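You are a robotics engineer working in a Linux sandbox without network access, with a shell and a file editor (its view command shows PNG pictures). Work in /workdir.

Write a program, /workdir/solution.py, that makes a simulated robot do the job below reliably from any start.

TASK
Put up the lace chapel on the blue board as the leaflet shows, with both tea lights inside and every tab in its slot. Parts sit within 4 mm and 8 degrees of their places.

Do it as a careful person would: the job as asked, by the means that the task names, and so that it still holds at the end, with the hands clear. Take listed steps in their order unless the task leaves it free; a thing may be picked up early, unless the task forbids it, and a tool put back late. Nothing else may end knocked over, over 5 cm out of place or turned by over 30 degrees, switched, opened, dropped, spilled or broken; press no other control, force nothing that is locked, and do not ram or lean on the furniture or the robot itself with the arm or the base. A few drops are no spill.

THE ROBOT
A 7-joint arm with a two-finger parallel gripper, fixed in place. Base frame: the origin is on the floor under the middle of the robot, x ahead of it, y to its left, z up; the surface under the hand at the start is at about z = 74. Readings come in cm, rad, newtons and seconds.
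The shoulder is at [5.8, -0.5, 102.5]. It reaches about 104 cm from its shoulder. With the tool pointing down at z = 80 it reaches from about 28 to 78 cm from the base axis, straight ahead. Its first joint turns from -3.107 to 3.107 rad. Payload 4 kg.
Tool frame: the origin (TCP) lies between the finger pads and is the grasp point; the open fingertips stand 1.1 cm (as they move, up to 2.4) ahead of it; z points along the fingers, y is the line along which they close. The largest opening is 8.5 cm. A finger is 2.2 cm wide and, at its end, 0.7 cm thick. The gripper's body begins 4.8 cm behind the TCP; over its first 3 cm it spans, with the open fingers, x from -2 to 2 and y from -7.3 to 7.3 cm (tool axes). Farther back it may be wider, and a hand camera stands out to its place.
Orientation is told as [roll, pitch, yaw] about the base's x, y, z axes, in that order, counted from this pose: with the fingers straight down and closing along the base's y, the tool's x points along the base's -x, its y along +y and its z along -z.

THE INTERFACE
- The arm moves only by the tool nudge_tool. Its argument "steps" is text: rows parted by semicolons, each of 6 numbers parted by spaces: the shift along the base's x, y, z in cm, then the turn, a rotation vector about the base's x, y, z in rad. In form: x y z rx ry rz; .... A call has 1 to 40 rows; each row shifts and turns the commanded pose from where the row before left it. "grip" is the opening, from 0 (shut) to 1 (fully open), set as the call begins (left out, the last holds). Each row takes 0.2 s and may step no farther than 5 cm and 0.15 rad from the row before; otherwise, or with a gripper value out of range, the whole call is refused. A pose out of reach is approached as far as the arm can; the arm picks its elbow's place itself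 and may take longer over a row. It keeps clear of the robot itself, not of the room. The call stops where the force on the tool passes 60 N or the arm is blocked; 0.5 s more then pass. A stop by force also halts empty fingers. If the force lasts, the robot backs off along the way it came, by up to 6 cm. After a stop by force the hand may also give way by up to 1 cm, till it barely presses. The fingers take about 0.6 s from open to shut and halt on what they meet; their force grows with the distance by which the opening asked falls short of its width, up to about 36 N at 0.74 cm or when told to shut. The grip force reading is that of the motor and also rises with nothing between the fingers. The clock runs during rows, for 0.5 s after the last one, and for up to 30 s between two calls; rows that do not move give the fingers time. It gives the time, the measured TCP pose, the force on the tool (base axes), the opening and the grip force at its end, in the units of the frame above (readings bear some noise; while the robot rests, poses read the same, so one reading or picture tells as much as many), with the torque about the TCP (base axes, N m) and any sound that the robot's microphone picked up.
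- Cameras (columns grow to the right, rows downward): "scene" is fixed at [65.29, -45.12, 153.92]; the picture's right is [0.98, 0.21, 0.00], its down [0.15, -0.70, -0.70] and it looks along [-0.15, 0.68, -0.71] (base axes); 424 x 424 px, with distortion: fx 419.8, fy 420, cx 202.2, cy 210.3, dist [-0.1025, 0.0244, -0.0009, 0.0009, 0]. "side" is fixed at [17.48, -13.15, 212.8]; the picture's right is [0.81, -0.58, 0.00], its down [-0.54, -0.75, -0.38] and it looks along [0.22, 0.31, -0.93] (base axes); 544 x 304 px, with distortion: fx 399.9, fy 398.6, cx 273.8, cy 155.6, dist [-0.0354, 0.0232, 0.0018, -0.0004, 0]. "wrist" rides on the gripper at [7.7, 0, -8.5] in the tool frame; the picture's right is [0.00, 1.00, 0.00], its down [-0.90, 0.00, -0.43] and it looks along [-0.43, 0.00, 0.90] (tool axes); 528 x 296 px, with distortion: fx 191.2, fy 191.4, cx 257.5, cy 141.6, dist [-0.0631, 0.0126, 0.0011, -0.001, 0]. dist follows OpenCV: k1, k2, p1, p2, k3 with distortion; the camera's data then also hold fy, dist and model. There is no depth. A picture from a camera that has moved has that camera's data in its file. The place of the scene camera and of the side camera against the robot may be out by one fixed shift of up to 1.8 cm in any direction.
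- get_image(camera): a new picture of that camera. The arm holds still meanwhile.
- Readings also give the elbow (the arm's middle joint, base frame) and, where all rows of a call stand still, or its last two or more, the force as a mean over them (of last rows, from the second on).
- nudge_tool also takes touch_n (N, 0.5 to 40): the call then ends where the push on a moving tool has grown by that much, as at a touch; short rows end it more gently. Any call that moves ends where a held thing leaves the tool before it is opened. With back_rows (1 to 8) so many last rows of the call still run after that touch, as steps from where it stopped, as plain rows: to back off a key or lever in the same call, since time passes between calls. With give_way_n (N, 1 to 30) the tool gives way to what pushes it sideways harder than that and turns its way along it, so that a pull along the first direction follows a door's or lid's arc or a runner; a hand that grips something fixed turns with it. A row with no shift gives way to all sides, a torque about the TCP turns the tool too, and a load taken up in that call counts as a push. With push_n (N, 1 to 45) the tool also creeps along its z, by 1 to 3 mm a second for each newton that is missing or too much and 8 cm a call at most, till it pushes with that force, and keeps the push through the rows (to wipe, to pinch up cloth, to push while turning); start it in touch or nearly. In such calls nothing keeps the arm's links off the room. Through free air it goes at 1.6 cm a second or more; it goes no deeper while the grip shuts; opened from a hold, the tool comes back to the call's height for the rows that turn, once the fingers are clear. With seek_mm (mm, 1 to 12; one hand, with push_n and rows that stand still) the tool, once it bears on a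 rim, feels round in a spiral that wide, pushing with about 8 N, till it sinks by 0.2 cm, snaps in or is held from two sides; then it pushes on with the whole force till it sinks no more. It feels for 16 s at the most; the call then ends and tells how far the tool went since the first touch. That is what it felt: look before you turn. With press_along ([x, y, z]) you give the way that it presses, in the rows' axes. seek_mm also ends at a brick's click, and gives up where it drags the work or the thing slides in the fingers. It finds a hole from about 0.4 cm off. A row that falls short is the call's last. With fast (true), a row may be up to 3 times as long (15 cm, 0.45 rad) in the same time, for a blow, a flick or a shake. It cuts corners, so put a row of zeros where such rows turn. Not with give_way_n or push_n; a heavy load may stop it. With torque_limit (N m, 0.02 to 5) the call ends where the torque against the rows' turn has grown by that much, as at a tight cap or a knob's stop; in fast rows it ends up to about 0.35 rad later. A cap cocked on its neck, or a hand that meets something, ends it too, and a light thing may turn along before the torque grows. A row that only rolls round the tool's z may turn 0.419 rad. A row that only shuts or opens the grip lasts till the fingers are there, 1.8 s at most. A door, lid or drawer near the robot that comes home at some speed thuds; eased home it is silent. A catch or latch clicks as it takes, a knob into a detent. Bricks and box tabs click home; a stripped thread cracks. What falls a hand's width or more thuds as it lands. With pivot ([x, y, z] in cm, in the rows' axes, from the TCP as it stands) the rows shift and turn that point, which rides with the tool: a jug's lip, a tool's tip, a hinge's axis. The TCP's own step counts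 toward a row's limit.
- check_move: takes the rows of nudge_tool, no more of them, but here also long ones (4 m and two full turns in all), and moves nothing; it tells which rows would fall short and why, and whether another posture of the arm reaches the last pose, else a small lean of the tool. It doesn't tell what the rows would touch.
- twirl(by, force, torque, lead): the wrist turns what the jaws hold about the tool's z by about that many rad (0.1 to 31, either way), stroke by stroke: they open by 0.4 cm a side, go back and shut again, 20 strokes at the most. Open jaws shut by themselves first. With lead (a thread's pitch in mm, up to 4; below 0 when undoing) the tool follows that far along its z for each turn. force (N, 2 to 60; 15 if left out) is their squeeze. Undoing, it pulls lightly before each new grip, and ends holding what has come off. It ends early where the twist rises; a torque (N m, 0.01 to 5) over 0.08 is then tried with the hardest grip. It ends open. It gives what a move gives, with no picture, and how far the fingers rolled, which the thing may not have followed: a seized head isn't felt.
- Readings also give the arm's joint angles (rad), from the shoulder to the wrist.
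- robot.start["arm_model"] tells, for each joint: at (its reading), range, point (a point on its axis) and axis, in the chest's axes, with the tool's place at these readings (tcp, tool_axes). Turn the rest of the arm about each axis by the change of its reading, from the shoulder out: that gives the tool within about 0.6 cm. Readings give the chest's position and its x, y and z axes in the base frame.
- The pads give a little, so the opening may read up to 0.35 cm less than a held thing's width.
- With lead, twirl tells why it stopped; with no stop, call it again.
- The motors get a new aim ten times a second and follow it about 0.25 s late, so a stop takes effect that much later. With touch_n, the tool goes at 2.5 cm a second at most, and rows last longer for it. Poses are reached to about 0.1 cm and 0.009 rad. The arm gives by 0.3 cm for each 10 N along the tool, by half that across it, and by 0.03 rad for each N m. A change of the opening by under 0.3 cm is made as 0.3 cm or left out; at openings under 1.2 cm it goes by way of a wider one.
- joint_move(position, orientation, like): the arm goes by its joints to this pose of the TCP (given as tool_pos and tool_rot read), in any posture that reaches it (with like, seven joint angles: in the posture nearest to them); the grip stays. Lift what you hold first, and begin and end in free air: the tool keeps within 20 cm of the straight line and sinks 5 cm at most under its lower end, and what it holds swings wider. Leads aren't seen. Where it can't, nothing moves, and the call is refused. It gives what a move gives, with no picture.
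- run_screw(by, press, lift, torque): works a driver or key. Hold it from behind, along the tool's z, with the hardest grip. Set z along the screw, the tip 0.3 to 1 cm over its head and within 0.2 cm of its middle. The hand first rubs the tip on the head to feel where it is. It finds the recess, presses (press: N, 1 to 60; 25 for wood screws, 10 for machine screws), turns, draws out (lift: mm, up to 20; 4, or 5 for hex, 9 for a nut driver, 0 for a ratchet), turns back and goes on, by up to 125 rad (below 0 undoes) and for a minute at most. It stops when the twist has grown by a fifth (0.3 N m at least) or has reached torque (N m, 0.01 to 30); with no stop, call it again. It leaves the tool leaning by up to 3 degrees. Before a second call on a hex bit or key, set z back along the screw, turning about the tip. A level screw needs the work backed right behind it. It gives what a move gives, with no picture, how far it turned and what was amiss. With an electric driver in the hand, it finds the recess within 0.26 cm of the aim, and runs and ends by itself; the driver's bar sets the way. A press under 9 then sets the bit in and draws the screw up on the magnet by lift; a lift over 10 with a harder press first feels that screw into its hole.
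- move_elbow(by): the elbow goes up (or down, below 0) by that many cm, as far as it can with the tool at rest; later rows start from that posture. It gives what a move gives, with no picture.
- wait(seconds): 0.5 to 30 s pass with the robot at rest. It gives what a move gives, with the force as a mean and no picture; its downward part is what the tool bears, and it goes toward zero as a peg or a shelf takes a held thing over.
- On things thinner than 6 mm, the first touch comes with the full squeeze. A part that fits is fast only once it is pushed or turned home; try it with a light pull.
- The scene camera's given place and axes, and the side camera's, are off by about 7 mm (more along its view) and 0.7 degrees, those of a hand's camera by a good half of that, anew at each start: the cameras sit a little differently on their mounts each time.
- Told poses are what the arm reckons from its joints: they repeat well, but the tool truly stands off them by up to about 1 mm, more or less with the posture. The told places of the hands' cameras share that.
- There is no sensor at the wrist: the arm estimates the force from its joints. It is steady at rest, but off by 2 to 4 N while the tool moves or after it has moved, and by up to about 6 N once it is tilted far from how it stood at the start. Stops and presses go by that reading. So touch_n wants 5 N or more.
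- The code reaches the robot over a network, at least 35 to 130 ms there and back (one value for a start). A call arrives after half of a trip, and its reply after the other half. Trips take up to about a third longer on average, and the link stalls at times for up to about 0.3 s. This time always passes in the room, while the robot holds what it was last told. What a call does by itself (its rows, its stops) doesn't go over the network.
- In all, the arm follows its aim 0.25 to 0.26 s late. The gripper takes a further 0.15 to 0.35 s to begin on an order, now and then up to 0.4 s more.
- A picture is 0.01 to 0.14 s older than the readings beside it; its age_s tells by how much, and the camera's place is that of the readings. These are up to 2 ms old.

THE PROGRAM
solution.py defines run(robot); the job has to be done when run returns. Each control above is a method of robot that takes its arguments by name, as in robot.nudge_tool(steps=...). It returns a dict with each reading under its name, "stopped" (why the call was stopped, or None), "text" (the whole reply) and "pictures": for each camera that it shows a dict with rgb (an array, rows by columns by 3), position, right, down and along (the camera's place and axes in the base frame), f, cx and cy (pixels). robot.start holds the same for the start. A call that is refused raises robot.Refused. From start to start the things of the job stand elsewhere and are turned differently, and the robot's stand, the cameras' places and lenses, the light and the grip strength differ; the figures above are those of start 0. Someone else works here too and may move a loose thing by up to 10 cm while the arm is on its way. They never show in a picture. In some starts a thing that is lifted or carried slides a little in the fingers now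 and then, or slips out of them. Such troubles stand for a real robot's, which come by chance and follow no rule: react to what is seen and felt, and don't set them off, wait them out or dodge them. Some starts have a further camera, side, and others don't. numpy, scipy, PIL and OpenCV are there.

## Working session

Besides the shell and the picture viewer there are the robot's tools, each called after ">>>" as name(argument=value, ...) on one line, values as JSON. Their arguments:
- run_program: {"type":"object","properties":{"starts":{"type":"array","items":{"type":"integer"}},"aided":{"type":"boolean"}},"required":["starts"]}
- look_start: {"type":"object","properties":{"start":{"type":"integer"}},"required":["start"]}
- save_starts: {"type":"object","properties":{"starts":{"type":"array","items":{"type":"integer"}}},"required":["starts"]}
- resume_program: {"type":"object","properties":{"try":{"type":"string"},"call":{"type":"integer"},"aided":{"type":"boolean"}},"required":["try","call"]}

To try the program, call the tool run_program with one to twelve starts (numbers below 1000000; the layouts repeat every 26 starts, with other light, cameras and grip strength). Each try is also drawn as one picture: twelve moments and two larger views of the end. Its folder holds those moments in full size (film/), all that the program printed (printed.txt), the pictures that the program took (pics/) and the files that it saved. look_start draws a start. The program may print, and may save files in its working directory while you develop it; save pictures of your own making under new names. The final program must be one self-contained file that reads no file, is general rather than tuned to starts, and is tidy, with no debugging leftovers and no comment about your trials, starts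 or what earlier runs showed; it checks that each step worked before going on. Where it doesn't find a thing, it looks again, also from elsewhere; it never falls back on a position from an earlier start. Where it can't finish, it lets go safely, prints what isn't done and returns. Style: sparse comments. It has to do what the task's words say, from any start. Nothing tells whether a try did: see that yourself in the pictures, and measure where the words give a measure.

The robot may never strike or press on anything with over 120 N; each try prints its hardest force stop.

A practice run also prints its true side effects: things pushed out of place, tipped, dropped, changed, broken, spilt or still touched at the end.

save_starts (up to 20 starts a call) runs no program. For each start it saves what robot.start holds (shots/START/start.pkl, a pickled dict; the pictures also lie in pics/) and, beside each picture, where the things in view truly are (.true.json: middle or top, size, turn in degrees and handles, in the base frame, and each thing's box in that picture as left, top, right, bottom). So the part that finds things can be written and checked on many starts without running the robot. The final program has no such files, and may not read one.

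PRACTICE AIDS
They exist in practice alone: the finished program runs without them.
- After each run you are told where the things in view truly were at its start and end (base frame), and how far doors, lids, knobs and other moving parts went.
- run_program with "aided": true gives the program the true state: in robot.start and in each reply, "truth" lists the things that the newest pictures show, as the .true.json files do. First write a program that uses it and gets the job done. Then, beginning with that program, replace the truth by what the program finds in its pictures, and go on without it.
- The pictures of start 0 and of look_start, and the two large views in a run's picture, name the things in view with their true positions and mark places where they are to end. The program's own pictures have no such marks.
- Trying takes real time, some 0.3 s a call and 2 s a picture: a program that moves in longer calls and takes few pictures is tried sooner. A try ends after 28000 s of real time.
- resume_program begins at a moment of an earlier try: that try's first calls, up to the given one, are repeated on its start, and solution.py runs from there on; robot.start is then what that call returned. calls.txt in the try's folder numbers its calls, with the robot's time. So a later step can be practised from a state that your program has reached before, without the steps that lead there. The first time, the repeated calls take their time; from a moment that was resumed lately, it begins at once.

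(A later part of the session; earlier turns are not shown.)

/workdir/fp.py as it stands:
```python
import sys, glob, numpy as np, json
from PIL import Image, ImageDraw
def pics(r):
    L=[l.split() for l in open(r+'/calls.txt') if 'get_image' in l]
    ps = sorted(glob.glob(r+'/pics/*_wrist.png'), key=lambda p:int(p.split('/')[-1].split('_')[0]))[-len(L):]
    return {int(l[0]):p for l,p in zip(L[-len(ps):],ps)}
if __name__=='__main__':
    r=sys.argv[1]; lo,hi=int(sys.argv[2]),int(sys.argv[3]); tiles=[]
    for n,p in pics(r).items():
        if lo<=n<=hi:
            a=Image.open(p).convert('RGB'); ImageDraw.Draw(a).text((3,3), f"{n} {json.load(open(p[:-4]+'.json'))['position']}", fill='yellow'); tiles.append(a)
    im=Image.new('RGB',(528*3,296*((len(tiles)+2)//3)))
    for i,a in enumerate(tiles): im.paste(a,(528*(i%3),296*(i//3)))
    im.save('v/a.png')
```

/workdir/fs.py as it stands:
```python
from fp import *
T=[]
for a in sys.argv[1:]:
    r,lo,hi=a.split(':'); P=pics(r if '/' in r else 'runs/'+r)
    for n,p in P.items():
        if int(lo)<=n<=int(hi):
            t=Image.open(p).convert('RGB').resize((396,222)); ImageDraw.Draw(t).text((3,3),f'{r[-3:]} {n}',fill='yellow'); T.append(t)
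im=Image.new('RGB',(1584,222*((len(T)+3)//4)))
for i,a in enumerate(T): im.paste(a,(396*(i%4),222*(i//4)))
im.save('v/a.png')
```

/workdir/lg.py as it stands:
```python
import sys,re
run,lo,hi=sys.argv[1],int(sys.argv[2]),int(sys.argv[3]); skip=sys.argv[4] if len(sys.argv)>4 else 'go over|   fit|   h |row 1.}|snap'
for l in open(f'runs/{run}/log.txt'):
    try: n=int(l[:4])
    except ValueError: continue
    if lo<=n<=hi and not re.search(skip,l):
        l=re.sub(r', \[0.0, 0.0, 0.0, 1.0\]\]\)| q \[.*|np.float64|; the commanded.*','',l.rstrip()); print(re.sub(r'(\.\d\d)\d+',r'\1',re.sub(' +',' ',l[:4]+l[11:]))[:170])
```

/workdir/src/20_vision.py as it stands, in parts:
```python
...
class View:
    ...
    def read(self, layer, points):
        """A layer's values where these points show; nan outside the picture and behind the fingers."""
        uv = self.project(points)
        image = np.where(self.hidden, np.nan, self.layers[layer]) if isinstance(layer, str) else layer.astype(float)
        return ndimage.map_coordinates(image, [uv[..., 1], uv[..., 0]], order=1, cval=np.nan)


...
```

>>> run_program(starts=[628,629,630,631,632,633,634,635,636,637,638,639])

```text
start 628: the program ran to its end; ended at 1174 s after 836 calls; force stops 0; side effects: none; picture: runs/065_start628/film.png
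truly, at the start (base frame, cm): blue slotted board middle [49.7, -22.7, 75.1], turned 177.0 degrees; lace fence middle [32.1, -5.9, 76.8], turned -83.0 degrees; lace fence middle [35.9, -5.5, 76.8], turned -83.0 degrees; lace fence middle [39.7, -5.0, 76.8], turned -83.0 degrees; lace fence middle [43.4, -4.5, 76.8], turned -83.0 degrees; tall lace wall middle [47.3, -4.0, 81.1], turned -83.0 degrees; tall lace wall middle [51.1, -3.5, 81.1], turned -83.0 degrees; tall lace wall middle [54.9, -3.1, 81.1], turned -83.0 degrees; tall lace wall middle [58.6, -2.6, 81.1], turned -83.0 degrees; lace fir middle [35.6, -58.9, 79.2], turned -70.0 degrees; lace fir middle [39.2, -57.6, 79.2], turned -70.0 degrees; lace fir middle [42.7, -56.3, 79.2], turned -70.0 degrees; long lace wall middle [46.3, -55.0, 77.9], turned -70.0 degrees; long lace wall middle [49.9, -53.6, 77.9], turned -70.0 degrees; lace gable middle [53.4, -52.3, 79.9], turned -70.0 degrees; lace gable middle [57.0, -51.0, 79.9], turned -70.0 degrees
truly, at the end (base frame, cm): blue slotted board middle [49.5, -22.9, 75.1], turned 177.0 degrees; lace fence middle [55.4, -17.0, 76.8], turned -3.0 degrees; lace fence middle [61.9, -17.4, 76.8], turned -3.0 degrees; lace fence middle [37.9, -15.9, 76.8], turned -4.0 degrees; lace fence middle [44.2, -16.3, 76.8], turned -3.0 degrees; tall lace wall middle [53.4, -25.9, 81.1], turned -94.0 degrees; tall lace wall middle [56.3, -23.4, 81.1], turned -3.0 degrees; tall lace wall middle [58.8, -26.2, 81.1], turned -94.0 degrees; tall lace wall middle [56.0, -28.7, 81.1], turned -3.0 degrees; lace fir middle [62.6, -28.2, 79.2], turned -3.0 degrees; lace fir middle [36.1, -21.5, 79.2], turned -4.0 degrees; lace fir middle [35.8, -27.5, 79.2], turned -3.0 degrees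; long lace wall middle [45.2, -29.0, 77.9], turned -4.0 degrees; long lace wall middle [45.6, -21.8, 77.9], turned -3.0 degrees; lace gable middle [40.0, -25.0, 79.9], turned -93.0 degrees; lace gable middle [50.9, -25.7, 79.9], turned -94.0 degrees
The chapel is up.

start 629: the program ran to its end; ended at 1024 s after 752 calls; force stops 0; side effects: none; picture: runs/065_start629/film.png
truly, at the start (base frame, cm): blue slotted board middle [47.4, 28.0, 75.1], turned -40.0 degrees; lace fence middle [18.6, 31.8, 76.8], turned -47.0 degrees; lace fence middle [21.4, 34.4, 76.8], turned -47.0 degrees; lace fence middle [24.2, 37.0, 76.8], turned -47.0 degrees; lace fence middle [26.9, 39.6, 76.8], turned -47.0 degrees; tall lace wall middle [29.8, 42.3, 81.1], turned -47.0 degrees; tall lace wall middle [32.6, 44.9, 81.1], turned -47.0 degrees; tall lace wall middle [35.3, 47.5, 81.1], turned -47.0 degrees; tall lace wall middle [38.1, 50.1, 81.1], turned -47.0 degrees; lace fir middle [60.0, -4.7, 79.2], turned -33.0 degrees; lace fir middle [62.1, -1.5, 79.2], turned -33.0 degrees; lace fir middle [64.2, 1.7, 79.2], turned -33.0 degrees; long lace wall middle [66.2, 4.8, 77.9], turned -33.0 degrees; long lace wall middle [68.3, 8.0, 77.9], turned -33.0 degrees; lace gable middle [70.4, 11.2, 79.9], turned -33.0 degrees; lace gable middle [72.5, 14.4, 79.9], turned -33.0 degrees
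truly, at the end (base frame, cm): blue slotted board middle [47.4, 28.0, 75.1], turned -41.0 degrees; lace fence middle [34.2, 31.2, 76.8], turned -40.0 degrees; lace fence middle [47.7, 19.7, 76.8], turned 139.0 degrees; lace fence middle [39.1, 27.0, 76.8], turned 140.0 degrees; lace fence middle [52.5, 15.5, 76.8], turned 140.0 degrees; tall lace wall middle [42.3, 32.5, 81.1], turned 139.0 degrees; tall lace wall middle [42.0, 36.4, 81.1], turned -131.0 degrees; tall lace wall middle [46.1, 32.9, 81.1], turned -131.0 degrees; tall lace wall middle [45.8, 36.7, 81.1], turned 140.0 degrees; lace fir middle [61.1, 23.6, 79.2], turned -41.0 degrees; lace fir middle [57.3, 19.0, 79.2], turned -41.0 degrees; lace fir middle [40.2, 40.2, 79.2], turned 139.0 degrees; long lace wall middle [49.9, 24.9, 77.9], turned -41.0 degrees; long lace wall middle [54.5, 30.4, 77.9], turned -41.0 degrees; lace gable middle [56.4, 24.1, 79.9], turned 49.0 degrees; lace gable middle [48.1, 31.2, 79.9], turned 49.0 degrees
The chapel is up.

start 630: the program ran to its end; ended at 908 s after 624 calls; force stops 0; side effects: none; picture: runs/065_start630/film.png
truly, at the start (base frame, cm): blue slotted board middle [45.5, 25.8, 75.1], turned 134.0 degrees; lace fence middle [22.3, 36.8, 76.8], turned -45.0 degrees; lace fence middle [25.0, 39.5, 76.8], turned -45.0 degrees; lace fence middle [27.7, 42.2, 76.8], turned -45.0 degrees; lace fence middle [30.4, 44.9, 76.8], turned -45.0 degrees; tall lace wall middle [33.1, 47.7, 81.1], turned -45.0 degrees; tall lace wall middle [35.8, 50.3, 81.1], turned -45.0 degrees; tall lace wall middle [38.5, 53.0, 81.1], turned -45.0 degrees; tall lace wall middle [41.2, 55.7, 81.1], turned -45.0 degrees; lace fir middle [61.7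, 4.4, 79.2], turned -38.0 degrees; lace fir middle [64.0, 7.4, 79.2], turned -38.0 degrees; lace fir middle [66.4, 10.4, 79.2], turned -38.0 degrees; long lace wall middle [68.7, 13.4, 77.9], turned -38.0 degrees; long lace wall middle [71.0, 16.4, 77.9], turned -38.0 degrees; lace gable middle [73.4, 19.4, 79.9], turned -38.0 degrees; lace gable middle [75.7, 22.4, 79.9], turned -38.0 degrees
truly, at the end (base frame, cm): blue slotted board middle [45.4, 25.8, 75.1], turned 134.0 degrees; lace fence middle [58.2, 21.5, 76.8], turned 134.0 degrees; lace fence middle [53.8, 26.1, 76.8], turned -46.0 degrees; lace fence middle [46.0, 34.1, 76.8], turned 134.0 degrees; lace fence middle [41.5, 38.6, 76.8], turned -46.0 degrees; tall lace wall middle [46.2, 20.9, 81.1], turned -135.0 degrees; tall lace wall middle [50.0, 17.0, 81.1], turned -136.0 degrees; tall lace wall middle [46.2, 17.0, 81.1], turned 134.0 degrees; tall lace wall middle [50.0, 20.8, 81.1], turned 134.0 degrees; lace fir middle [32.1, 31.5, 79.2], turned 134.0 degrees; lace fir middle [51.6, 13.0, 79.2], turned -46.0 degrees; lace fir middle [36.4, 35.7, 79.2], turned 134.0 degrees; long lace wall middle [38.1, 24.1, 77.9], turned -46.0 degrees; long lace wall middle [43.3, 29.1, 77.9], turned -46.0 degrees; lace gable middle [36.8, 30.5, 79.9], turned 44.0 degrees; lace gable middle [44.5, 22.6, 79.9], turned 44.0 degrees
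The chapel is up.

start 631: the program ran to its end; ended at 1829 s after 1055 calls; force stops 0; side effects: none; picture: runs/065_start631/film.png
truly, at the start (base frame, cm): blue slotted board middle [45.7, 26.4, 75.1], turned -40.0 degrees; lace fence middle [18.8, 32.9, 76.8], turned -45.0 degrees; lace fence middle [21.4, 35.6, 76.8], turned -45.0 degrees; lace fence middle [24.1, 38.3, 76.8], turned -45.0 degrees; lace fence middle [26.8, 41.0, 76.8], turned -45.0 degrees; tall lace wall middle [29.5, 43.8, 81.1], turned -45.0 degrees; tall lace wall middle [32.2, 46.5, 81.1], turned -45.0 degrees; tall lace wall middle [34.9, 49.2, 81.1], turned -45.0 degrees; tall lace wall middle [37.5, 51.9, 81.1], turned -45.0 degrees; lace fir middle [58.0, 2.8, 79.2], turned -53.0 degrees; lace fir middle [61.1, 5.1, 79.2], turned -53.0 degrees; lace fir middle [64.1, 7.4, 79.2], turned -53.0 degrees; long lace wall middle [67.2, 9.6, 77.9], turned -53.0 degrees; long lace wall middle [70.2, 11.9, 77.9], turned -53.0 degrees; lace gable middle [73.3, 14.2, 79.9], turned -53.0 degrees; lace gable middle [76.3, 16.4, 79.9], turned -53.0 degrees
truly, at the end (base frame, cm): blue slotted board middle [42.5, 22.0, 75.1], turned -41.0 degrees; lace fence middle [29.3, 25.3, 76.8], turned -41.0 degrees; lace fence middle [34.1, 21.1, 76.8], turned 139.0 degrees; lace fence middle [42.6, 13.7, 76.8], turned 139.0 degrees; lace fence middle [47.4, 9.5, 76.8], turned 139.0 degrees; tall lace wall middle [41.2, 26.9, 81.1], turned -131.0 degrees; tall lace wall middle [37.4, 26.6, 81.1], turned 139.0 degrees; tall lace wall middle [37.2, 30.4, 81.1], turned -131.0 degrees; tall lace wall middle [40.9, 30.7, 81.1], turned 139.0 degrees; lace fir middle [35.3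, 34.2, 79.2], turned 139.0 degrees; lace fir middle [52.1, 12.8, 79.2], turned -41.0 degrees; lace fir middle [53.9, 15.3, 79.4], turned -47.0 degrees; long lace wall middle [44.8, 18.9, 77.9], turned -41.0 degrees; long lace wall middle [49.6, 24.3, 77.9], turned -41.0 degrees; lace gable middle [51.4, 18.0, 79.9], turned 49.0 degrees; lace gable middle [43.1, 25.2, 79.9], turned 49.0 degrees
The chapel is up.

start 632: the program ran to its end; ended at 927 s after 650 calls; force stops 0; side effects: none; picture: runs/065_start632/film.png
truly, at the start (base frame, cm): blue slotted board middle [39.2, -24.0, 75.1], turned -105.0 degrees; lace fence middle [31.0, 0.3, 76.8], turned -87.0 degrees; lace fence middle [34.8, 0.5, 76.8], turned -87.0 degrees; lace fence middle [38.6, 0.7, 76.8], turned -87.0 degrees; lace fence middle [42.4, 0.9, 76.8], turned -87.0 degrees; tall lace wall middle [46.3, 1.1, 81.1], turned -87.0 degrees; tall lace wall middle [50.1, 1.3, 81.1], turned -87.0 degrees; tall lace wall middle [53.9, 1.5, 81.1], turned -87.0 degrees; tall lace wall middle [57.7, 1.7, 81.1], turned -87.0 degrees; lace fir middle [34.4, -50.4, 79.2], turned -87.0 degrees; lace fir middle [38.2, -50.2, 79.2], turned -87.0 degrees; lace fir middle [42.0, -50.0, 79.2], turned -87.0 degrees; long lace wall middle [45.8, -49.9, 77.9], turned -87.0 degrees; long lace wall middle [49.6, -49.7, 77.9], turned -87.0 degrees; lace gable middle [53.4, -49.5, 79.9], turned -87.0 degrees; lace gable middle [57.2, -49.3, 79.9], turned -87.0 degrees
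truly, at the end (base frame, cm): blue slotted board middle [39.2, -24.0, 75.1], turned -105.0 degrees; lace fence middle [34.7, -17.0, 76.8], turned 75.0 degrees; lace fence middle [36.4, -10.8, 76.8], turned 75.0 degrees; lace fence middle [31.7, -27.8, 76.8], turned -105.0 degrees; lace fence middle [30.1, -33.9, 76.8], turned -106.0 degrees; tall lace wall middle [43.0, -20.8, 81.1], turned -15.0 degrees; tall lace wall middle [41.2, -17.4, 81.1], turned -105.0 degrees; tall lace wall middle [44.4, -15.5, 81.1], turned -16.0 degrees; tall lace wall middle [46.3, -18.8, 81.1], turned -105.0 degrees; lace fir middle [41.0, -38.4, 79.2], turned -105.0 degrees; lace fir middle [47.1, -12.3, 79.2], turned 75.0 degrees; lace fir middle [35.2, -36.7, 79.2], turned -105.0 degrees; long lace wall middle [37.4, -27.6, 77.9], turned -105.0 degrees; long lace wall middle [44.4, -29.4, 77.9], turned -105.0 degrees; lace gable middle [39.4, -33.8, 79.9], turned -15.0 degrees; lace gable middle [42.3, -23.2, 79.9], turned -15.0 degrees
The chapel is up.

start 633: the program ran to its end; ended at 1174 s after 774 calls; force stops 0; side effects: none; picture: runs/065_start633/film.png
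truly, at the start (base frame, cm): blue slotted board middle [43.4, -23.8, 75.1], turned 176.0 degrees; lace fence middle [38.0, -6.7, 76.8], turned -83.0 degrees; lace fence middle [41.8, -6.2, 76.8], turned -83.0 degrees; lace fence middle [45.6, -5.8, 76.8], turned -83.0 degrees; lace fence middle [49.3, -5.3, 76.8], turned -83.0 degrees; tall lace wall middle [53.2, -4.9, 81.1], turned -83.0 degrees; tall lace wall middle [57.0, -4.4, 81.1], turned -83.0 degrees; tall lace wall middle [60.8, -4.0, 81.1], turned -83.0 degrees; tall lace wall middle [64.6, -3.5, 81.1], turned -83.0 degrees; lace fir middle [33.8, -51.5, 79.2], turned -102.0 degrees; lace fir middle [37.5, -52.2, 79.2], turned -102.0 degrees; lace fir middle [41.2, -53.0, 79.2], turned -102.0 degrees; long lace wall middle [45.0, -53.8, 77.9], turned -102.0 degrees; long lace wall middle [48.7, -54.6, 77.9], turned -102.0 degrees; lace gable middle [52.4, -55.3, 79.9], turned -102.0 degrees; lace gable middle [56.1, -56.1, 79.9], turned -102.0 degrees
truly, at the end (base frame, cm): blue slotted board middle [43.3, -23.8, 75.1], turned 176.0 degrees; lace fence middle [38.1, -17.2, 76.8], turned -4.0 degrees; lace fence middle [55.8, -18.4, 76.8], turned -4.0 degrees; lace fence middle [31.7, -16.8, 76.8], turned -4.0 degrees; lace fence middle [49.3, -18.0, 76.8], turned 176.0 degrees; tall lace wall middle [47.2, -26.9, 81.1], turned -94.0 degrees; tall lace wall middle [52.6, -27.2, 81.1], turned -94.0 degrees; tall lace wall middle [50.1, -24.4, 81.1], turned -4.0 degrees; tall lace wall middle [49.7, -29.7, 81.1], turned -4.0 degrees; lace fir middle [29.6, -28.4, 79.2], turned -4.0 degrees; lace fir middle [56.4, -29.2, 79.2], turned -4.0 degrees; lace fir middle [29.9, -22.4, 79.2], turned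 -4.0 degrees; long lace wall middle [39.0, -29.9, 77.9], turned -4.0 degrees; long lace wall middle [39.4, -22.7, 77.9], turned -4.0 degrees; lace gable middle [44.8, -26.7, 79.9], turned -94.0 degrees; lace gable middle [33.8, -25.9, 79.9], turned 86.0 degrees
The chapel is up.

start 634: the program ran to its end; ended at 881 s after 657 calls; force stops 0; side effects: none; picture: runs/065_start634/film.png
truly, at the start (base frame, cm): blue slotted board middle [46.4, -27.4, 75.1], turned -156.0 degrees; lace fence middle [30.1, -7.2, 76.8], turned -88.0 degrees; lace fence middle [33.9, -7.1, 76.8], turned -88.0 degrees; lace fence middle [37.7, -6.9, 76.8], turned -88.0 degrees; lace fence middle [41.5, -6.8, 76.8], turned -88.0 degrees; tall lace wall middle [45.5, -6.6, 81.1], turned -88.0 degrees; tall lace wall middle [49.3, -6.4, 81.1], turned -88.0 degrees; tall lace wall middle [53.1, -6.3, 81.1], turned -88.0 degrees; tall lace wall middle [56.9, -6.1, 81.1], turned -88.0 degrees; lace fir middle [39.1, -58.4, 79.2], turned -86.0 degrees; lace fir middle [42.9, -58.2, 79.2], turned -86.0 degrees; lace fir middle [46.7, -57.9, 79.2], turned -86.0 degrees; long lace wall middle [50.5, -57.6, 77.9], turned -86.0 degrees; long lace wall middle [54.3, -57.4, 77.9], turned -86.0 degrees; lace gable middle [58.1, -57.1, 79.9], turned -86.0 degrees; lace gable middle [61.9, -56.8, 79.9], turned -86.0 degrees
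truly, at the end (base frame, cm): blue slotted board middle [46.4, -27.3, 75.1], turned -156.0 degrees; lace fence middle [49.0, -19.4, 76.8], turned -156.0 degrees; lace fence middle [38.7, -23.9, 76.8], turned 24.0 degrees; lace fence middle [54.8, -16.9, 76.8], turned 24.0 degrees; lace fence middle [32.9, -26.5, 76.8], turned 24.0 degrees; tall lace wall middle [51.2, -28.2, 81.1], turned -67.0 degrees; tall lace wall middle [52.6, -24.7, 81.1], turned 24.0 degrees; tall lace wall middle [56.2, -26.1, 81.1], turned -66.0 degrees; tall lace wall middle [54.7, -29.6, 81.1], turned 24.0 degrees; lace fir middle [33.8, -32.3, 79.2], turned 24.0 degrees; lace fir middle [36.3, -37.8, 79.2], turned 24.0 degrees; lace fir middle [60.4, -26.1, 79.2], turned -156.0 degrees; long lace wall middle [42.5, -28.2, 77.9], turned 24.0 degrees; long lace wall middle [45.4, -34.8, 77.9], turned 24.0 degrees; lace gable middle [48.9, -29.3, 79.9], turned -66.0 degrees; lace gable middle [38.9, -33.7, 79.9], turned 114.0 degrees
The chapel is up.

start 635: the program ran to its end; ended at 1008 s after 792 calls; force stops 0; side effects: none; picture: runs/065_start635/film.png
truly, at the start (base frame, cm): blue slotted board middle [63.2, 21.0, 75.1], turned 52.0 degrees; lace fence middle [37.4, 27.6, 76.8], turned -53.0 degrees; lace fence middle [40.4, 29.9, 76.8], turned -53.0 degrees; lace fence middle [43.5, 32.1, 76.8], turned -53.0 degrees; lace fence middle [46.5, 34.4, 76.8], turned -53.0 degrees; tall lace wall middle [49.7, 36.8, 81.1], turned -53.0 degrees; tall lace wall middle [52.7, 39.0, 81.1], turned -53.0 degrees; tall lace wall middle [55.8, 41.3, 81.1], turned -53.0 degrees; tall lace wall middle [58.8, 43.6, 81.1], turned -53.0 degrees; lace fir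 middle [66.1, -3.1, 79.2], turned -47.0 degrees; lace fir middle [68.9, -0.5, 79.2], turned -47.0 degrees; lace fir middle [71.7, 2.1, 79.2], turned -47.0 degrees; long lace wall middle [74.5, 4.7, 77.9], turned -47.0 degrees; long lace wall middle [77.3, 7.3, 77.9], turned -47.0 degrees; lace gable middle [80.1, 9.8, 79.9], turned -47.0 degrees; lace gable middle [82.8, 12.4, 79.9], turned -47.0 degrees
truly, at the end (base frame, cm): blue slotted board middle [63.3, 20.9, 75.1], turned 52.0 degrees; lace fence middle [64.8, 12.7, 76.8], turned -128.0 degrees; lace fence middle [71.6, 21.5, 76.8], turned -128.0 degrees; lace fence middle [60.9, 7.6, 76.8], turned -128.0 degrees; lace fence middle [75.5, 26.6, 76.8], turned -128.0 degrees; tall lace wall middle [58.6, 19.3, 81.1], turned 143.0 degrees; tall lace wall middle [59.0, 15.6, 81.1], turned -128.0 degrees; tall lace wall middle [55.3, 15.0, 81.1], turned 142.0 degrees; tall lace wall middle [54.7, 18.8, 81.1], turned -128.0 degrees; lace fir middle [51.5, 13.0, 79.2], turned -128.0 degrees; lace fir middle [71.8, 31.2, 79.2], turned 53.0 degrees; lace fir middle [67.1, 34.9, 79.2], turned 53.0 degrees; long lace wall middle [66.3, 23.4, 77.9], turned 52.0 degrees; long lace wall middle [60.6, 27.9, 77.9], turned 52.0 degrees; lace gable middle [66.8, 30.0, 79.9], turned -37.0 degrees; lace gable middle [60.1, 21.3, 79.9], turned -38.0 degrees
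The chapel is up.

start 636: the program ran to its end; ended at 877 s after 654 calls; force stops 0; side effects: none; picture: runs/065_start636/film.png
truly, at the start (base frame, cm): blue slotted board middle [57.8, 20.2, 75.1], turned -47.0 degrees; lace fence middle [32.1, 27.1, 76.8], turned -47.0 degrees; lace fence middle [34.9, 29.7, 76.8], turned -47.0 degrees; lace fence middle [37.7, 32.3, 76.8], turned -47.0 degrees; lace fence middle [40.4, 34.9, 76.8], turned -47.0 degrees; tall lace wall middle [43.3, 37.6, 81.1], turned -47.0 degrees; tall lace wall middle [46.1, 40.2, 81.1], turned -47.0 degrees; tall lace wall middle [48.9, 42.8, 81.1], turned -47.0 degrees; tall lace wall middle [51.6, 45.4, 81.1], turned -47.0 degrees; lace fir middle [64.1, -11.3, 79.2], turned -50.0 degrees; lace fir middle [67.0, -8.9, 79.2], turned -50.0 degrees; lace fir middle [69.9, -6.5, 79.2], turned -50.0 degrees; long lace wall middle [72.8, -4.0, 77.9], turned -50.0 degrees; long lace wall middle [75.7, -1.6, 77.9], turned -50.0 degrees; lace gable middle [78.7, 0.8, 79.9], turned -50.0 degrees; lace gable middle [81.6, 3.3, 79.9], turned -50.0 degrees
truly, at the end (base frame, cm): blue slotted board middle [57.8, 20.2, 75.1], turned -47.0 degrees; lace fence middle [45.1, 24.8, 76.8], turned -47.0 degrees; lace fence middle [49.5, 20.1, 76.8], turned 133.0 degrees; lace fence middle [57.1, 11.9, 76.8], turned 133.0 degrees; lace fence middle [61.4, 7.2, 76.8], turned 133.0 degrees; tall lace wall middle [53.2, 25.2, 81.1], turned 133.0 degrees; tall lace wall middle [57.0, 25.1, 81.1], turned -137.0 degrees; tall lace wall middle [53.4, 29.1, 81.1], turned -137.0 degrees; tall lace wall middle [57.2, 28.9, 81.1], turned 133.0 degrees; lace fir middle [70.9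, 14.1, 79.2], turned -47.0 degrees; lace fir middle [52.0, 33.1, 79.2], turned 133.0 degrees; lace fir middle [66.5, 10.1, 79.2], turned -47.0 degrees; long lace wall middle [59.9, 16.8, 77.9], turned -47.0 degrees; long lace wall middle [65.1, 21.7, 77.9], turned -47.0 degrees; lace gable middle [66.2, 15.2, 79.9], turned 43.0 degrees; lace gable middle [58.7, 23.3, 79.9], turned 43.0 degrees
The chapel is up.

start 637: the program ran to its end; ended at 841 s after 613 calls; force stops 0; side effects: none; picture: runs/065_start637/film.png
truly, at the start (base frame, cm): blue slotted board middle [46.3, -10.4, 75.1], turned -172.0 degrees; lace fence middle [35.5, 9.2, 76.8], turned -91.0 degrees; lace fence middle [39.3, 9.1, 76.8], turned -91.0 degrees; lace fence middle [43.1, 9.0, 76.8], turned -91.0 degrees; lace fence middle [46.9, 9.0, 76.8], turned -91.0 degrees; tall lace wall middle [50.8, 8.9, 81.1], turned -91.0 degrees; tall lace wall middle [54.6, 8.8, 81.1], turned -91.0 degrees; tall lace wall middle [58.4, 8.7, 81.1], turned -91.0 degrees; tall lace wall middle [62.2, 8.6, 81.1], turned -91.0 degrees; lace fir middle [35.2, -29.8, 79.2], turned -92.0 degrees; lace fir middle [39.0, -30.0, 79.2], turned -92.0 degrees; lace fir middle [42.8, -30.1, 79.2], turned -92.0 degrees; long lace wall middle [46.6, -30.2, 77.9], turned -92.0 degrees; long lace wall middle [50.4, -30.4, 77.9], turned -92.0 degrees; lace gable middle [54.1, -30.5, 79.9], turned -92.0 degrees; lace gable middle [57.9, -30.6, 79.9], turned -92.0 degrees
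truly, at the end (base frame, cm): blue slotted board middle [46.3, -10.4, 75.1], turned -172.0 degrees; lace fence middle [33.5, -6.0, 76.8], turned -172.0 degrees; lace fence middle [57.2, -2.5, 76.8], turned -172.0 degrees; lace fence middle [39.8, -5.0, 76.8], turned -172.0 degrees; lace fence middle [50.9, -3.4, 76.8], turned -172.0 degrees; tall lace wall middle [50.7, -12.5, 81.1], turned 98.0 degrees; tall lace wall middle [53.0, -9.4, 81.1], turned -171.0 degrees; tall lace wall middle [56.0, -11.7, 81.1], turned 98.0 degrees; tall lace wall middle [53.8, -14.8, 81.1], turned -172.0 degrees; lace fir middle [33.8, -17.8, 79.2], turned 8.0 degrees; lace fir middle [32.9, -11.8, 79.2], turned 9.0 degrees; lace fir middle [60.2, -12.8, 79.2], turned 8.0 degrees; long lace wall middle [43.3, -17.3, 77.9], turned 8.0 degrees; long lace wall middle [42.3, -10.1, 77.9], turned 8.0 degrees; lace gable middle [37.4, -14.5, 79.9], turned -81.0 degrees; lace gable middle [48.2, -12.8, 79.9], turned -82.0 degrees
The chapel is up.

start 638: the program ran to its end; ended at 931 s after 663 calls; force stops 0; side effects: none; picture: runs/065_start638/film.png
truly, at the start (base frame, cm): blue slotted board middle [47.7, -35.3, 75.1], turned 5.0 degrees; lace fence middle [32.9, -6.8, 76.8], turned -116.0 degrees; lace fence middle [36.3, -8.5, 76.8], turned -116.0 degrees; lace fence middle [39.7, -10.1, 76.8], turned -116.0 degrees; lace fence middle [43.2, -11.8, 76.8], turned -116.0 degrees; tall lace wall middle [46.7, -13.5, 81.1], turned -116.0 degrees; tall lace wall middle [50.1, -15.1, 81.1], turned -116.0 degrees; tall lace wall middle [53.6, -16.8, 81.1], turned -116.0 degrees; tall lace wall middle [57.0, -18.4, 81.1], turned -116.0 degrees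; lace fir middle [37.5, -53.9, 79.2], turned -96.0 degrees; lace fir middle [41.2, -54.2, 79.2], turned -96.0 degrees; lace fir middle [45.0, -54.6, 79.2], turned -96.0 degrees; long lace wall middle [48.8, -55.0, 77.9], turned -96.0 degrees; long lace wall middle [52.6, -55.4, 77.9], turned -96.0 degrees; lace gable middle [56.4, -55.8, 79.9], turned -96.0 degrees; lace gable middle [60.1, -56.2, 79.9], turned -96.0 degrees
truly, at the end (base frame, cm): blue slotted board middle [47.6, -35.3, 75.1], turned 5.0 degrees; lace fence middle [42.6, -42.0, 76.8], turned 6.0 degrees; lace fence middle [53.8, -40.9, 76.8], turned -175.0 degrees; lace fence middle [36.3, -42.6, 76.8], turned -175.0 degrees; lace fence middle [60.2, -40.3, 76.8], turned -175.0 degrees; tall lace wall middle [43.3, -32.8, 81.1], turned 95.0 degrees; tall lace wall middle [40.9, -35.8, 81.1], turned -175.0 degrees; tall lace wall middle [37.9, -33.3, 81.1], turned 95.0 degrees; tall lace wall middle [40.4, -30.5, 81.1], turned -175.0 degrees; lace fir middle [33.9, -32.1, 79.2], turned -175.0 degrees; lace fir middle [60.4, -28.5, 79.2], turned 5.0 degrees; lace fir middle [61.1, -34.5, 79.2], turned 5.0 degrees; long lace wall middle [51.6, -35.7, 77.9], turned 5.0 degrees; long lace wall middle [50.9, -28.5, 77.9], turned 5.0 degrees; lace gable middle [56.7, -31.6, 79.9], turned -85.0 degrees; lace gable middle [45.8, -32.6, 79.9], turned 95.0 degrees
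The chapel is up.

start 639: the program ran to its end; ended at 1038 s after 738 calls; force stops 0; side effects: none; picture: runs/065_start639/film.png
truly, at the start (base frame, cm): blue slotted board middle [48.5, -22.6, 75.1], turned -14.0 degrees; lace fence middle [34.4, 1.0, 76.8], turned -94.0 degrees; lace fence middle [38.2, 0.7, 76.8], turned -94.0 degrees; lace fence middle [42.0, 0.4, 76.8], turned -94.0 degrees; lace fence middle [45.8, 0.1, 76.8], turned -94.0 degrees; tall lace wall middle [49.7, -0.2, 81.1], turned -94.0 degrees; tall lace wall middle [53.5, -0.4, 81.1], turned -94.0 degrees; tall lace wall middle [57.3, -0.7, 81.1], turned -94.0 degrees; tall lace wall middle [61.1, -1.0, 81.1], turned -94.0 degrees; lace fir middle [33.3, -42.4, 79.2], turned -94.0 degrees; lace fir middle [37.1, -42.7, 79.2], turned -94.0 degrees; lace fir middle [40.9, -42.9, 79.2], turned -94.0 degrees; long lace wall middle [44.6, -43.2, 77.9], turned -94.0 degrees; long lace wall middle [48.4, -43.4, 77.9], turned -94.0 degrees; lace gable middle [52.2, -43.7, 79.9], turned -94.0 degrees; lace gable middle [56.0, -43.9, 79.9], turned -94.0 degrees
truly, at the end (base frame, cm): blue slotted board middle [48.6, -22.6, 75.1], turned -14.0 degrees; lace fence middle [52.6, -30.0, 76.8], turned 166.0 degrees; lace fence middle [41.6, -27.3, 76.8], turned 166.0 degrees; lace fence middle [58.8, -31.5, 76.8], turned 166.0 degrees; lace fence middle [35.5, -25.8, 76.8], turned 166.0 degrees; tall lace wall middle [43.3, -15.7, 81.1], turned 166.0 degrees; tall lace wall middle [41.9, -20.9, 81.1], turned 166.0 degrees; tall lace wall middle [45.2, -19.0, 81.1], turned 76.0 degrees; tall lace wall middle [40.1, -17.6, 81.1], turned 76.0 degrees; lace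 fir middle [62.9, -20.5, 79.2], turned -14.0 degrees; lace fir middle [61.5, -26.3, 79.2], turned -14.0 degrees; lace fir middle [36.7, -15.1, 79.2], turned 166.0 degrees; long lace wall middle [52.1, -24.3, 77.9], turned -14.0 degrees; long lace wall middle [53.9, -17.4, 77.9], turned -14.0 degrees; lace gable middle [47.7, -19.5, 79.9], turned -104.0 degrees; lace gable middle [58.3, -22.2, 79.9], turned -104.0 degrees
The chapel is up.
```

```bash
cd /workdir; python3 rs.py '065_*' | cut -c1-500; grep -H "STRAIGHTEN" runs/065_*/log.txt | cut -c10-130; timeout 500 python3 endq2.py '065_*'
```

```text
# 065_start628
491 fence: t5
641 fir: t1 [704 sp 1.61 4° z12.0] [738 sp 1.90 0° z11.9] [775 sp 1.60 4° z12.0] R0:pinch1.45>board g1.49 [813 sp 1.91 3° z11.9]
# 065_start629
260 tall wall: t6
486 fence: t5
581 fence: t5
# 065_start630
361 spire: !366 spire was moved!
# 065_start631
185 long wall: t2 [243 lo 1.82 7° z1.3] R2:face>board g0.24 t1 [285 lo 1.84 0° z0.7]
432 roof: [484 ro 1.82 0° z6.3] R0:face>board g0.24 [526 ro 1.85 0° z6.3]
663 fir: !677 part left tool! [697 fi 1.62 41° z1.7] R77:scoop>board
697 fir: t2 [752 fi 1.50 41° z1.6] R77:scoop>board [769 fi 1.54 41° z1.6] R77:scoop>board g0.96 !778 fingers did not get fir! [795 fi 1.19 42° z1.7] R10:scoop>board g1.16 !803 fingers did not get fir! [820 fi 1.04 14° z1.3] [837 fi 1.03 14° z1.3] R2:face>board g1.48 !844 fingers did not get fir! [860 fi 1.32 31° z1.8] R1:face>board g1.4 !866 fingers did not get fir! [882 fi 1.14 32° z1.8] R2:face>board g1.32 !889 fingers did not get fir! [906 fi 1.13 3° z0.4] [938 sp 1.54 20° z12.3] R0:pinch1.45
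# 065_start632
220 tall wall: !228 fingers did not get tall wall! [246 ta 1.26 3° z0.6]
# 065_start633
314 tall wall: !324 part left tool! [343 ta 1.73 90° z5.0] R25:pinch5>deck g5.01 [386 ta 1.80 90° z1.9] R12:scoop>board g0.25 t1 [433 ta 1.30 0° z0.7]
468 spire: !479 part left tool! [498 sp 1.78 0° z-0.0]
498 spire: !502 spire was moved!
# 065_start634
103 gable: t6
# 065_start635
260 tall wall: t5
592 fence: t6
# 065_start636
# 065_start637
# 065_start638
49 tea light: !54 tea light was moved!
450 fence: !460 part left tool! [479 fe 1.82 0° z0.7]
# 065_start639
272 tall wall: t6
468 fence: t7
start628/log.txt: 714  936.4 STRAIGHTEN [-2.595  0.155 -1.902  2.414 -0.208  0.103  1.257]
start628/log.txt: 823 1151.0 STRAIGHTEN [-2.634  0.148 -1.929  2.416 -0.316  0.11   1.368]
628 board moved 0.3 | spire 2.0mm (z -0.1) 2.0deg (0.84) | roof 0.7mm (z -0.5) 0.4deg (0.81) | light 2.8mm | light 1.9mm
629 board moved 0.1 | spire 0.7mm (z -0.0) 0.6deg (0.90) | roof 1.1mm (z 0.4) 0.4deg (0.91) | light 0.6mm | light 1.0mm
630 board moved 0.1 | spire 0.9mm (z -0.1) 0.2deg (0.84) | roof 1.4mm (z -0.3) 0.2deg (0.76) | light 0.5mm | light 0.9mm
631 board moved 5.4 | spire 0.9mm (z -0.5) 2.3deg (0.76) | roof 1.4mm (z 0.5) 0.5deg (0.77) | light ? | light ?
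632 board moved 0.0 | spire 0.8mm (z -0.1) 1.3deg (0.90) | roof 0.4mm (z 0.0) 0.3deg (0.91) | light 0.8mm | light 1.0mm
633 board moved 0.0 | spire 1.2mm (z 0.3) 0.8deg (0.91) | roof 0.8mm (z -0.1) 0.4deg (0.81) | light 0.8mm | light 0.6mm
634 board moved 0.0 | spire 1.3mm (z 0.5) 1.5deg (0.93) | roof 1.3mm (z 0.6) 0.3deg (0.90) | light 0.6mm | light 0.3mm
635 board moved 0.1 | spire 0.6mm (z 0.2) 1.4deg (0.78) | roof 0.7mm (z 0.3) 0.6deg (0.77) | light 1.0mm | light 1.3mm
636 board moved 0.0 | spire 0.3mm (z 0.0) 1.0deg (0.89) | roof 0.8mm (z -0.3) 0.9deg (0.87) | light 0.5mm | light 1.1mm
637 board moved 0.0 | spire 1.1mm (z -0.7) 1.6deg (0.80) | roof 1.7mm (z -0.0) 0.7deg (0.74) | light 0.6mm | light 0.1mm
638 board moved 0.0 | spire 1.5mm (z 0.6) 3.6deg (0.80) | roof 1.0mm (z -0.3) 0.6deg (0.92) | light 0.6mm | light 1.3mm
639 board moved 0.0 | spire 2.7mm (z -2.4) 1.0deg (0.71) | roof 0.8mm (z 0.4) 0.7deg (0.75) | light 0.4mm | light 1.8mm
```

```bash
cd /workdir && python3 lg.py 065_start631 663 1056 'go over|   fit|   h |row 1.}|snap|others|ALONG|plan cost|sight wide|sight narrow|   slide|sight roof|sight spire|presence fence' | cut -c1-165 | head -110; rm -f v/a.png; python3 - <<'E'
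import re
L=open('runs/065_start631/log.txt').read().split('\n')
N=[int(l[:4]) for l in L if 'FOUND' in l and int(l[:4])>670]
import subprocess
subprocess.run(['python3','fs.py']+[f'065_start631:{n-4}:{n}' for n in N if n not in (769,837)][:8])
E
```

```text
 663 CHECK fir [ 0. -0. 0.] [ 0. 0. -0.]
 663 == fir [ 61.02 5.08 126.52] to [ 13.4 -0.5 180. ] grasp [-0. 0. 7.7] lean 0 cost 0.8
 670 gripped 0.24 [-0.02 0.02 -0.05 0.00 0.00 0.00] [ 1.4 0.9 -0.7]
 674 sight board n 61 support 23.0 share 0.98 [ 45.67 26.36 -39.86] moved [-0.02 -0.01 0.04]
 676 sight board n 48 support 22.0 share 1.00 [ 45.68 26.34 -39.9 ] moved [ 0.02 -0.01 -0.03]
 677 !! {'stopped': 'stopped in row 1: the held thing left the tool
 677 TROUBLE the part left the tool [ 55.6 17.43 -39.91] 87.45
 697 sight board n 455 support 148.0 share 0.96 [ 45.72 26.35 -39.98] moved [ 0.03 0.03 -0.09]
 697 FOUND 1.62 ('fir', [[-0.76, -0.48, 0.42, 55.56], [0.64, -0.57, 0.50, 17.38], [0.0, 0.65, 0.75, 75.66]
 697 CHECK fir [0.09 0.05 1.06] [41.2 -0.2 -0.5]
 697 RESCUE cost 77.0 = pick 76.9 (own 10.2) put 0.2 then 0.0 w (0.25, 2.5) at [-0. 0. 10.5] dir [ 0. 0. -1.] to fir board
 697 == fir [ 57.94 2.79 126.63] to [-13.4 4.5 0. ] grasp [-0.2 0. 7.6] lean 15 cost 1.0
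 704 gripped 0.24 [ 0.03 -0.02 0.00 0.00 -0.00 -0.00] [1.5 0.5 0.1]
 709 sight board n 87 support 27.0 share 0.93 [ 45.61 26.38 -39.99] moved [-0.1 -0.05 -0.01]
 711 sight board n 46 support 22.0 share 1.00 [ 45.61 26.38 -40.01] moved [-0.01 0. -0.02]
 715 TRY fir 0 0 left 1.45
 717 sight board n 44 support 20.0 share 1.00 [ 45.62 26.37 -40.01] moved [0.01 0. 0. ]
 722 SLID 1.39
 733 TRY fir 0 0 left 0.08
 736 CHECK fir [0. 0. 0.] [ 0. 0. -0.]
 752 sight board n 444 support 141.0 share 1.00 [ 45.72 26.36 -40. ] moved [0.09 0.05 0.01]
 752 FOUND 1.50 ('fir', [[-0.76, -0.48, 0.42, 55.56], [0.64, -0.57, 0.49, 17.39], [0.00, 0.65, 0.75, 75.62]
 752 CHECK fir [0.1 0.04 1.03] [40.9 -0.4 -0.3]
 752 RESCUE cost 77.0 = pick 76.9 (own 10.2) put 0.2 then 0.0 w (0.25, 2.5) at [-0. 0. 10.5] dir [ 0. 0. -1.] to fir board
 769 sight board n 422 support 138.0 share 0.99 [ 45.72 26.37 -40.02] moved [-0.01 0.01 -0.02]
 769 FOUND 1.54 ('fir', [[-0.75, -0.49, 0.42, 55.55], [0.65, -0.57, 0.49, 17.40], [-0.00, 0.65, 0.75, 75.62]
 769 CHECK fir [0.11 0.04 1.02] [40.8 -0.3 -1.1]
 769 RESCUE cost 76.6 = pick 76.4 (own 7.3) put 0.2 then 0.0 w (0.25, 2.5) at [-0. 0. 9.9] dir [ 0. 0. -1.] to fir board
 775 jam 1.04 [3. 3.8 4.6]
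 776 gripped 0.96 [-0.08 0.03 -0.03 0.00 -0.00 -0. ] [ 2.1 0.6 -5. ]
 778 TROUBLE the fingers did not get the fir [ 57.83 20.01 -41.12] 86.3
 795 sight board n 132 support 46.0 share 0.15 [ 45.79 26.11 -40.03] moved [ 0.22 -0.15 -0.01]
 795 FOUND 1.19 ('fir', [[-0.79, -0.45, 0.41, 53.59], [0.61, -0.58, 0.52, 14.74], [0.00, 0.67, 0.74, 75.72]
 795 RESCUE cost 10.0 = pick 9.9 (own 8.4) put 0.2 then 0.0 w (0.25, 2.5) at [-0. 0. 9.9] dir [ 0. 0. -1.] to fir board
 800 jam 1.76 [3.9 0.6 1.2]
 801 gripped 1.16 [ 0.01 -0.06 -0.13 -0. -0. -0.01 ] [ 2.7 1.8 -4.1]
 803 TROUBLE the fingers did not get the fir [ 54.33 15.53 -37.91] 87.01
 820 sight board n 88 support 3.0 share 0.01 [ 45.66 25.64 -42.11] moved [ 0.08 -0.14 -0.54]
 820 FOUND 1.04 ('fir', [[0.73, 0.65, 0.18, 51.90], [-0.67, 0.71, 0.16, 12.63], [-0.02, -0.24, 0.96, 75.34]
 837 sight board n 949 support 335.0 share 0.94 [ 42.31 21.95 -41.91] moved [-0.02 0.03 0.09]
 837 FOUND 1.03 ('fir', [[-0.73, -0.65, 0.18, 51.89], [0.67, -0.71, 0.16, 12.62], [0.02, 0.24, 0.96, 75.3]
 837 CHECK fir [0.03 0.03 0.7 ] [14.3 -1.3 -0.7]
 837 RESCUE cost 1.7 = pick 1.6 (own 0.7) put 0.1 then 0.0 w (0.25, 1.3) at [-1. 0. 7.7] dir [ 0.06 0. -1. ] to fir board
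 842 !! {'stopped': "stopped in row 2: the force on the tool changed by as much as was asked
 842 gripped 1.48 [0.45 0.24 2.23 0.00 0.00 0. ] [-0.4 -0.4 0.9]
 844 TROUBLE the fingers did not get the fir [ 55.28 13.88 -43.69] 87.55
 860 sight board n 452 support 149.0 share 0.99 [ 42.31 21.93 -41.92] moved [ 0.02 -0.01 -0.01]
 860 FOUND 1.32 ('fir', [[-0.65, -0.64, -0.38, 55.04], [0.75, -0.56, -0.33, 16.12], [0.00, -0.51, 0.86, 75.77]
 860 RESCUE cost 0.8 = pick 0.7 (own 0.0) put 0.1 then 0.0 w (0.25, 1.3) at [-0. 0. 7.7] dir [ 0. 0. -1.] to fir board
 864 !! {'stopped': "stopped in row 2: the force on the tool changed by as much as was asked
 864 gripped 1.4 [-0.96 -0.82 2.08 0.00 0.00 -0.00] [ 0. -1.8 -1. ]
 866 TROUBLE the fingers did not get the fir [ 50.25 11.81 -48.56] 86.86
 882 sight board n 436 support 148.0 share 0.92 [ 42.33 21.94 -41.87] moved [0.01 0.02 0.05]
 882 FOUND 1.14 ('fir', [[-0.66, -0.62, -0.4, 55.17], [0.74, -0.56, -0.35, 16.30], [-0.00, -0.53, 0.84, 75.75]
 882 RESCUE cost 1.5 = pick 1.4 (own 0.0) put 0.1 then 0.0 w (0.25, 1.3) at [-0. 0. 7.7] dir [ 0. 0. -1.] to fir board
 887 !! {'stopped': "stopped in row 2: the force on the tool changed by as much as was asked
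 887 gripped 1.32 [-0.91 -0.88 1.94 0. 0.00 0.00] [-0.4 -0.4 0.8]
 889 TROUBLE the fingers did not get the fir [ 50.08 11.76 131.81] 86.57
 906 sight board n 415 support 143.0 share 0.92 [ 42.51 22.06 -41.22] moved [0.05 0.21 0.65]
 906 FOUND 1.13 ('fir', [[-0.74, -0.66, -0.02, 52.25], [0.66, -0.74, -0.03, 12.99], [0.00, -0.04, 0.99, 74.43]
 906 CHECK fir [ 0.1 0. -0.17] [-0. -0.4 0. ]
 921 sight board n 346 support 87.0 share 0.90 [ 42.47 22.08 -41.17] moved [-0.04 -0.01 0.04]
 921 CHECK roof [-0.49 0.09 0.06] [ 1. 0.1 -0. ]
 921 presence fir 0.25 1347
 921 presence fir 0.55 1747
 921 presence fir 0.38 2131
 938 sight board n 467 support 166.0 share 0.93 [ 42.43 22.09 -41.21] moved [-0.04 -0.03 -0.03]
 938 FOUND 1.54 ('spire', [[0.85, 0.49, -0.17, 38.65], [-0.52, 0.79, -0.29, 28.26], [-0.01, 0.34, 0.94, 86.31]
 938 CHECK spire [-0.11 -0.64 0.42] [19.8 2.3 9.3]
 938 RESCUE cost 0.3 = pick 0.2 (own 0.0) put 0.0 then 0.0 w (1.45, 3.2) at [-0. -0. 9.3] dir [ 0. 0. -1.] to spire board
 944 gripped 1.48 [-0.05 -0.01 0.02 -0.00 -0.00 -0.00] [ 1.8 -0.7 0.3]
 948 sight board n 38 support 9.0 share 0.77 [ 42.46 22.13 -41.24] moved [-0. 0.06 -0.03]
 950 sight board n 53 support 9.0 share 0.77 [ 42.45 22.11 -41.22] moved [ 0. -0.02 0.02]
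 957 SET spire left -0.04
 979 sight board n 409 support 113.0 share 0.93 [ 42.47 22.08 -41.21] moved [ 0.04 -0.01 0.01]
 979 FOUND 1.56 ('roof', [[0.74, 0.66, -0.01, 46.93], [-0.66, 0.74, -0.03, 22.06], [-0.01, 0.03, 0.99, 80.50]
 979 CHECK roof [-0.53 0.13 0.06] [ 1.7 0.7 -0.4]
 979 RESCUE cost 0.4 = pick 0.2 (own 0.0) put 0.2 then 0.0 w (0.25, 1.3) at [-0. 0. 7.5] dir [ 0. 0. -1.] to roof board
 985 gripped 0.24 [-0.00 -0.01 0.03 0.00 0.00 -0.00] [0.8 1.3 0. ]
 989 sight board n 34 support 16.0 share 1.00 [ 42.49 22.06 -41.27] moved [ 0.03 0. -0.06]
 991 sight board n 15 support 0.0 share 1.00 [ 42.49 22.05 -41.26] moved [ 0. -0. 0.01]
 998 SET roof left 0.04
1019 sight board n 478 support 166.0 share 0.97 [ 42.43 22.08 -41.24] moved [-0.06 -0.03 0.02]
1019 FOUND 1.73 ('spire', [[0.74, 0.66, -0.03, 39.13], [-0.66, 0.74, 0.00, 28.64], [0.02, 0.02, 0.99, 85.92]
1019 CHECK spire [-0. -0.03 0.02] [ 1.2 -1.6 -0.7]
1035 sight board n 405 support 109.0 share 0.93 [ 42.47 22.07 -41.23] moved [0.03 0.03 0.01]
1035 FOUND 1.81 ('roof', [[0.74, 0.66, -0.01, 47.37], [-0.66, 0.74, -0.03, 21.72], [-0.01, 0.02, 1.0, 80.50]
1035 CHECK roof [0.03 0.17 0.06] [ 1.7 0.7 -0.5]
1052 sight board n 344 support 89.0 share 0.94 [ 42.46 22.1 -41.15] moved [-0.02 0.01 0.08]
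1052 presence fir 0.25 1357
1052 presence fir 0.53 1729
1052 presence fir 0.37 2111
1052 CHECK spire [ 0. 0.04 -0.04] [ 2.1 -1.1 -0.2]
1052 CHECK roof [0.1 0.1 0.06] [ 0.7 -0.1 -0.3]
```

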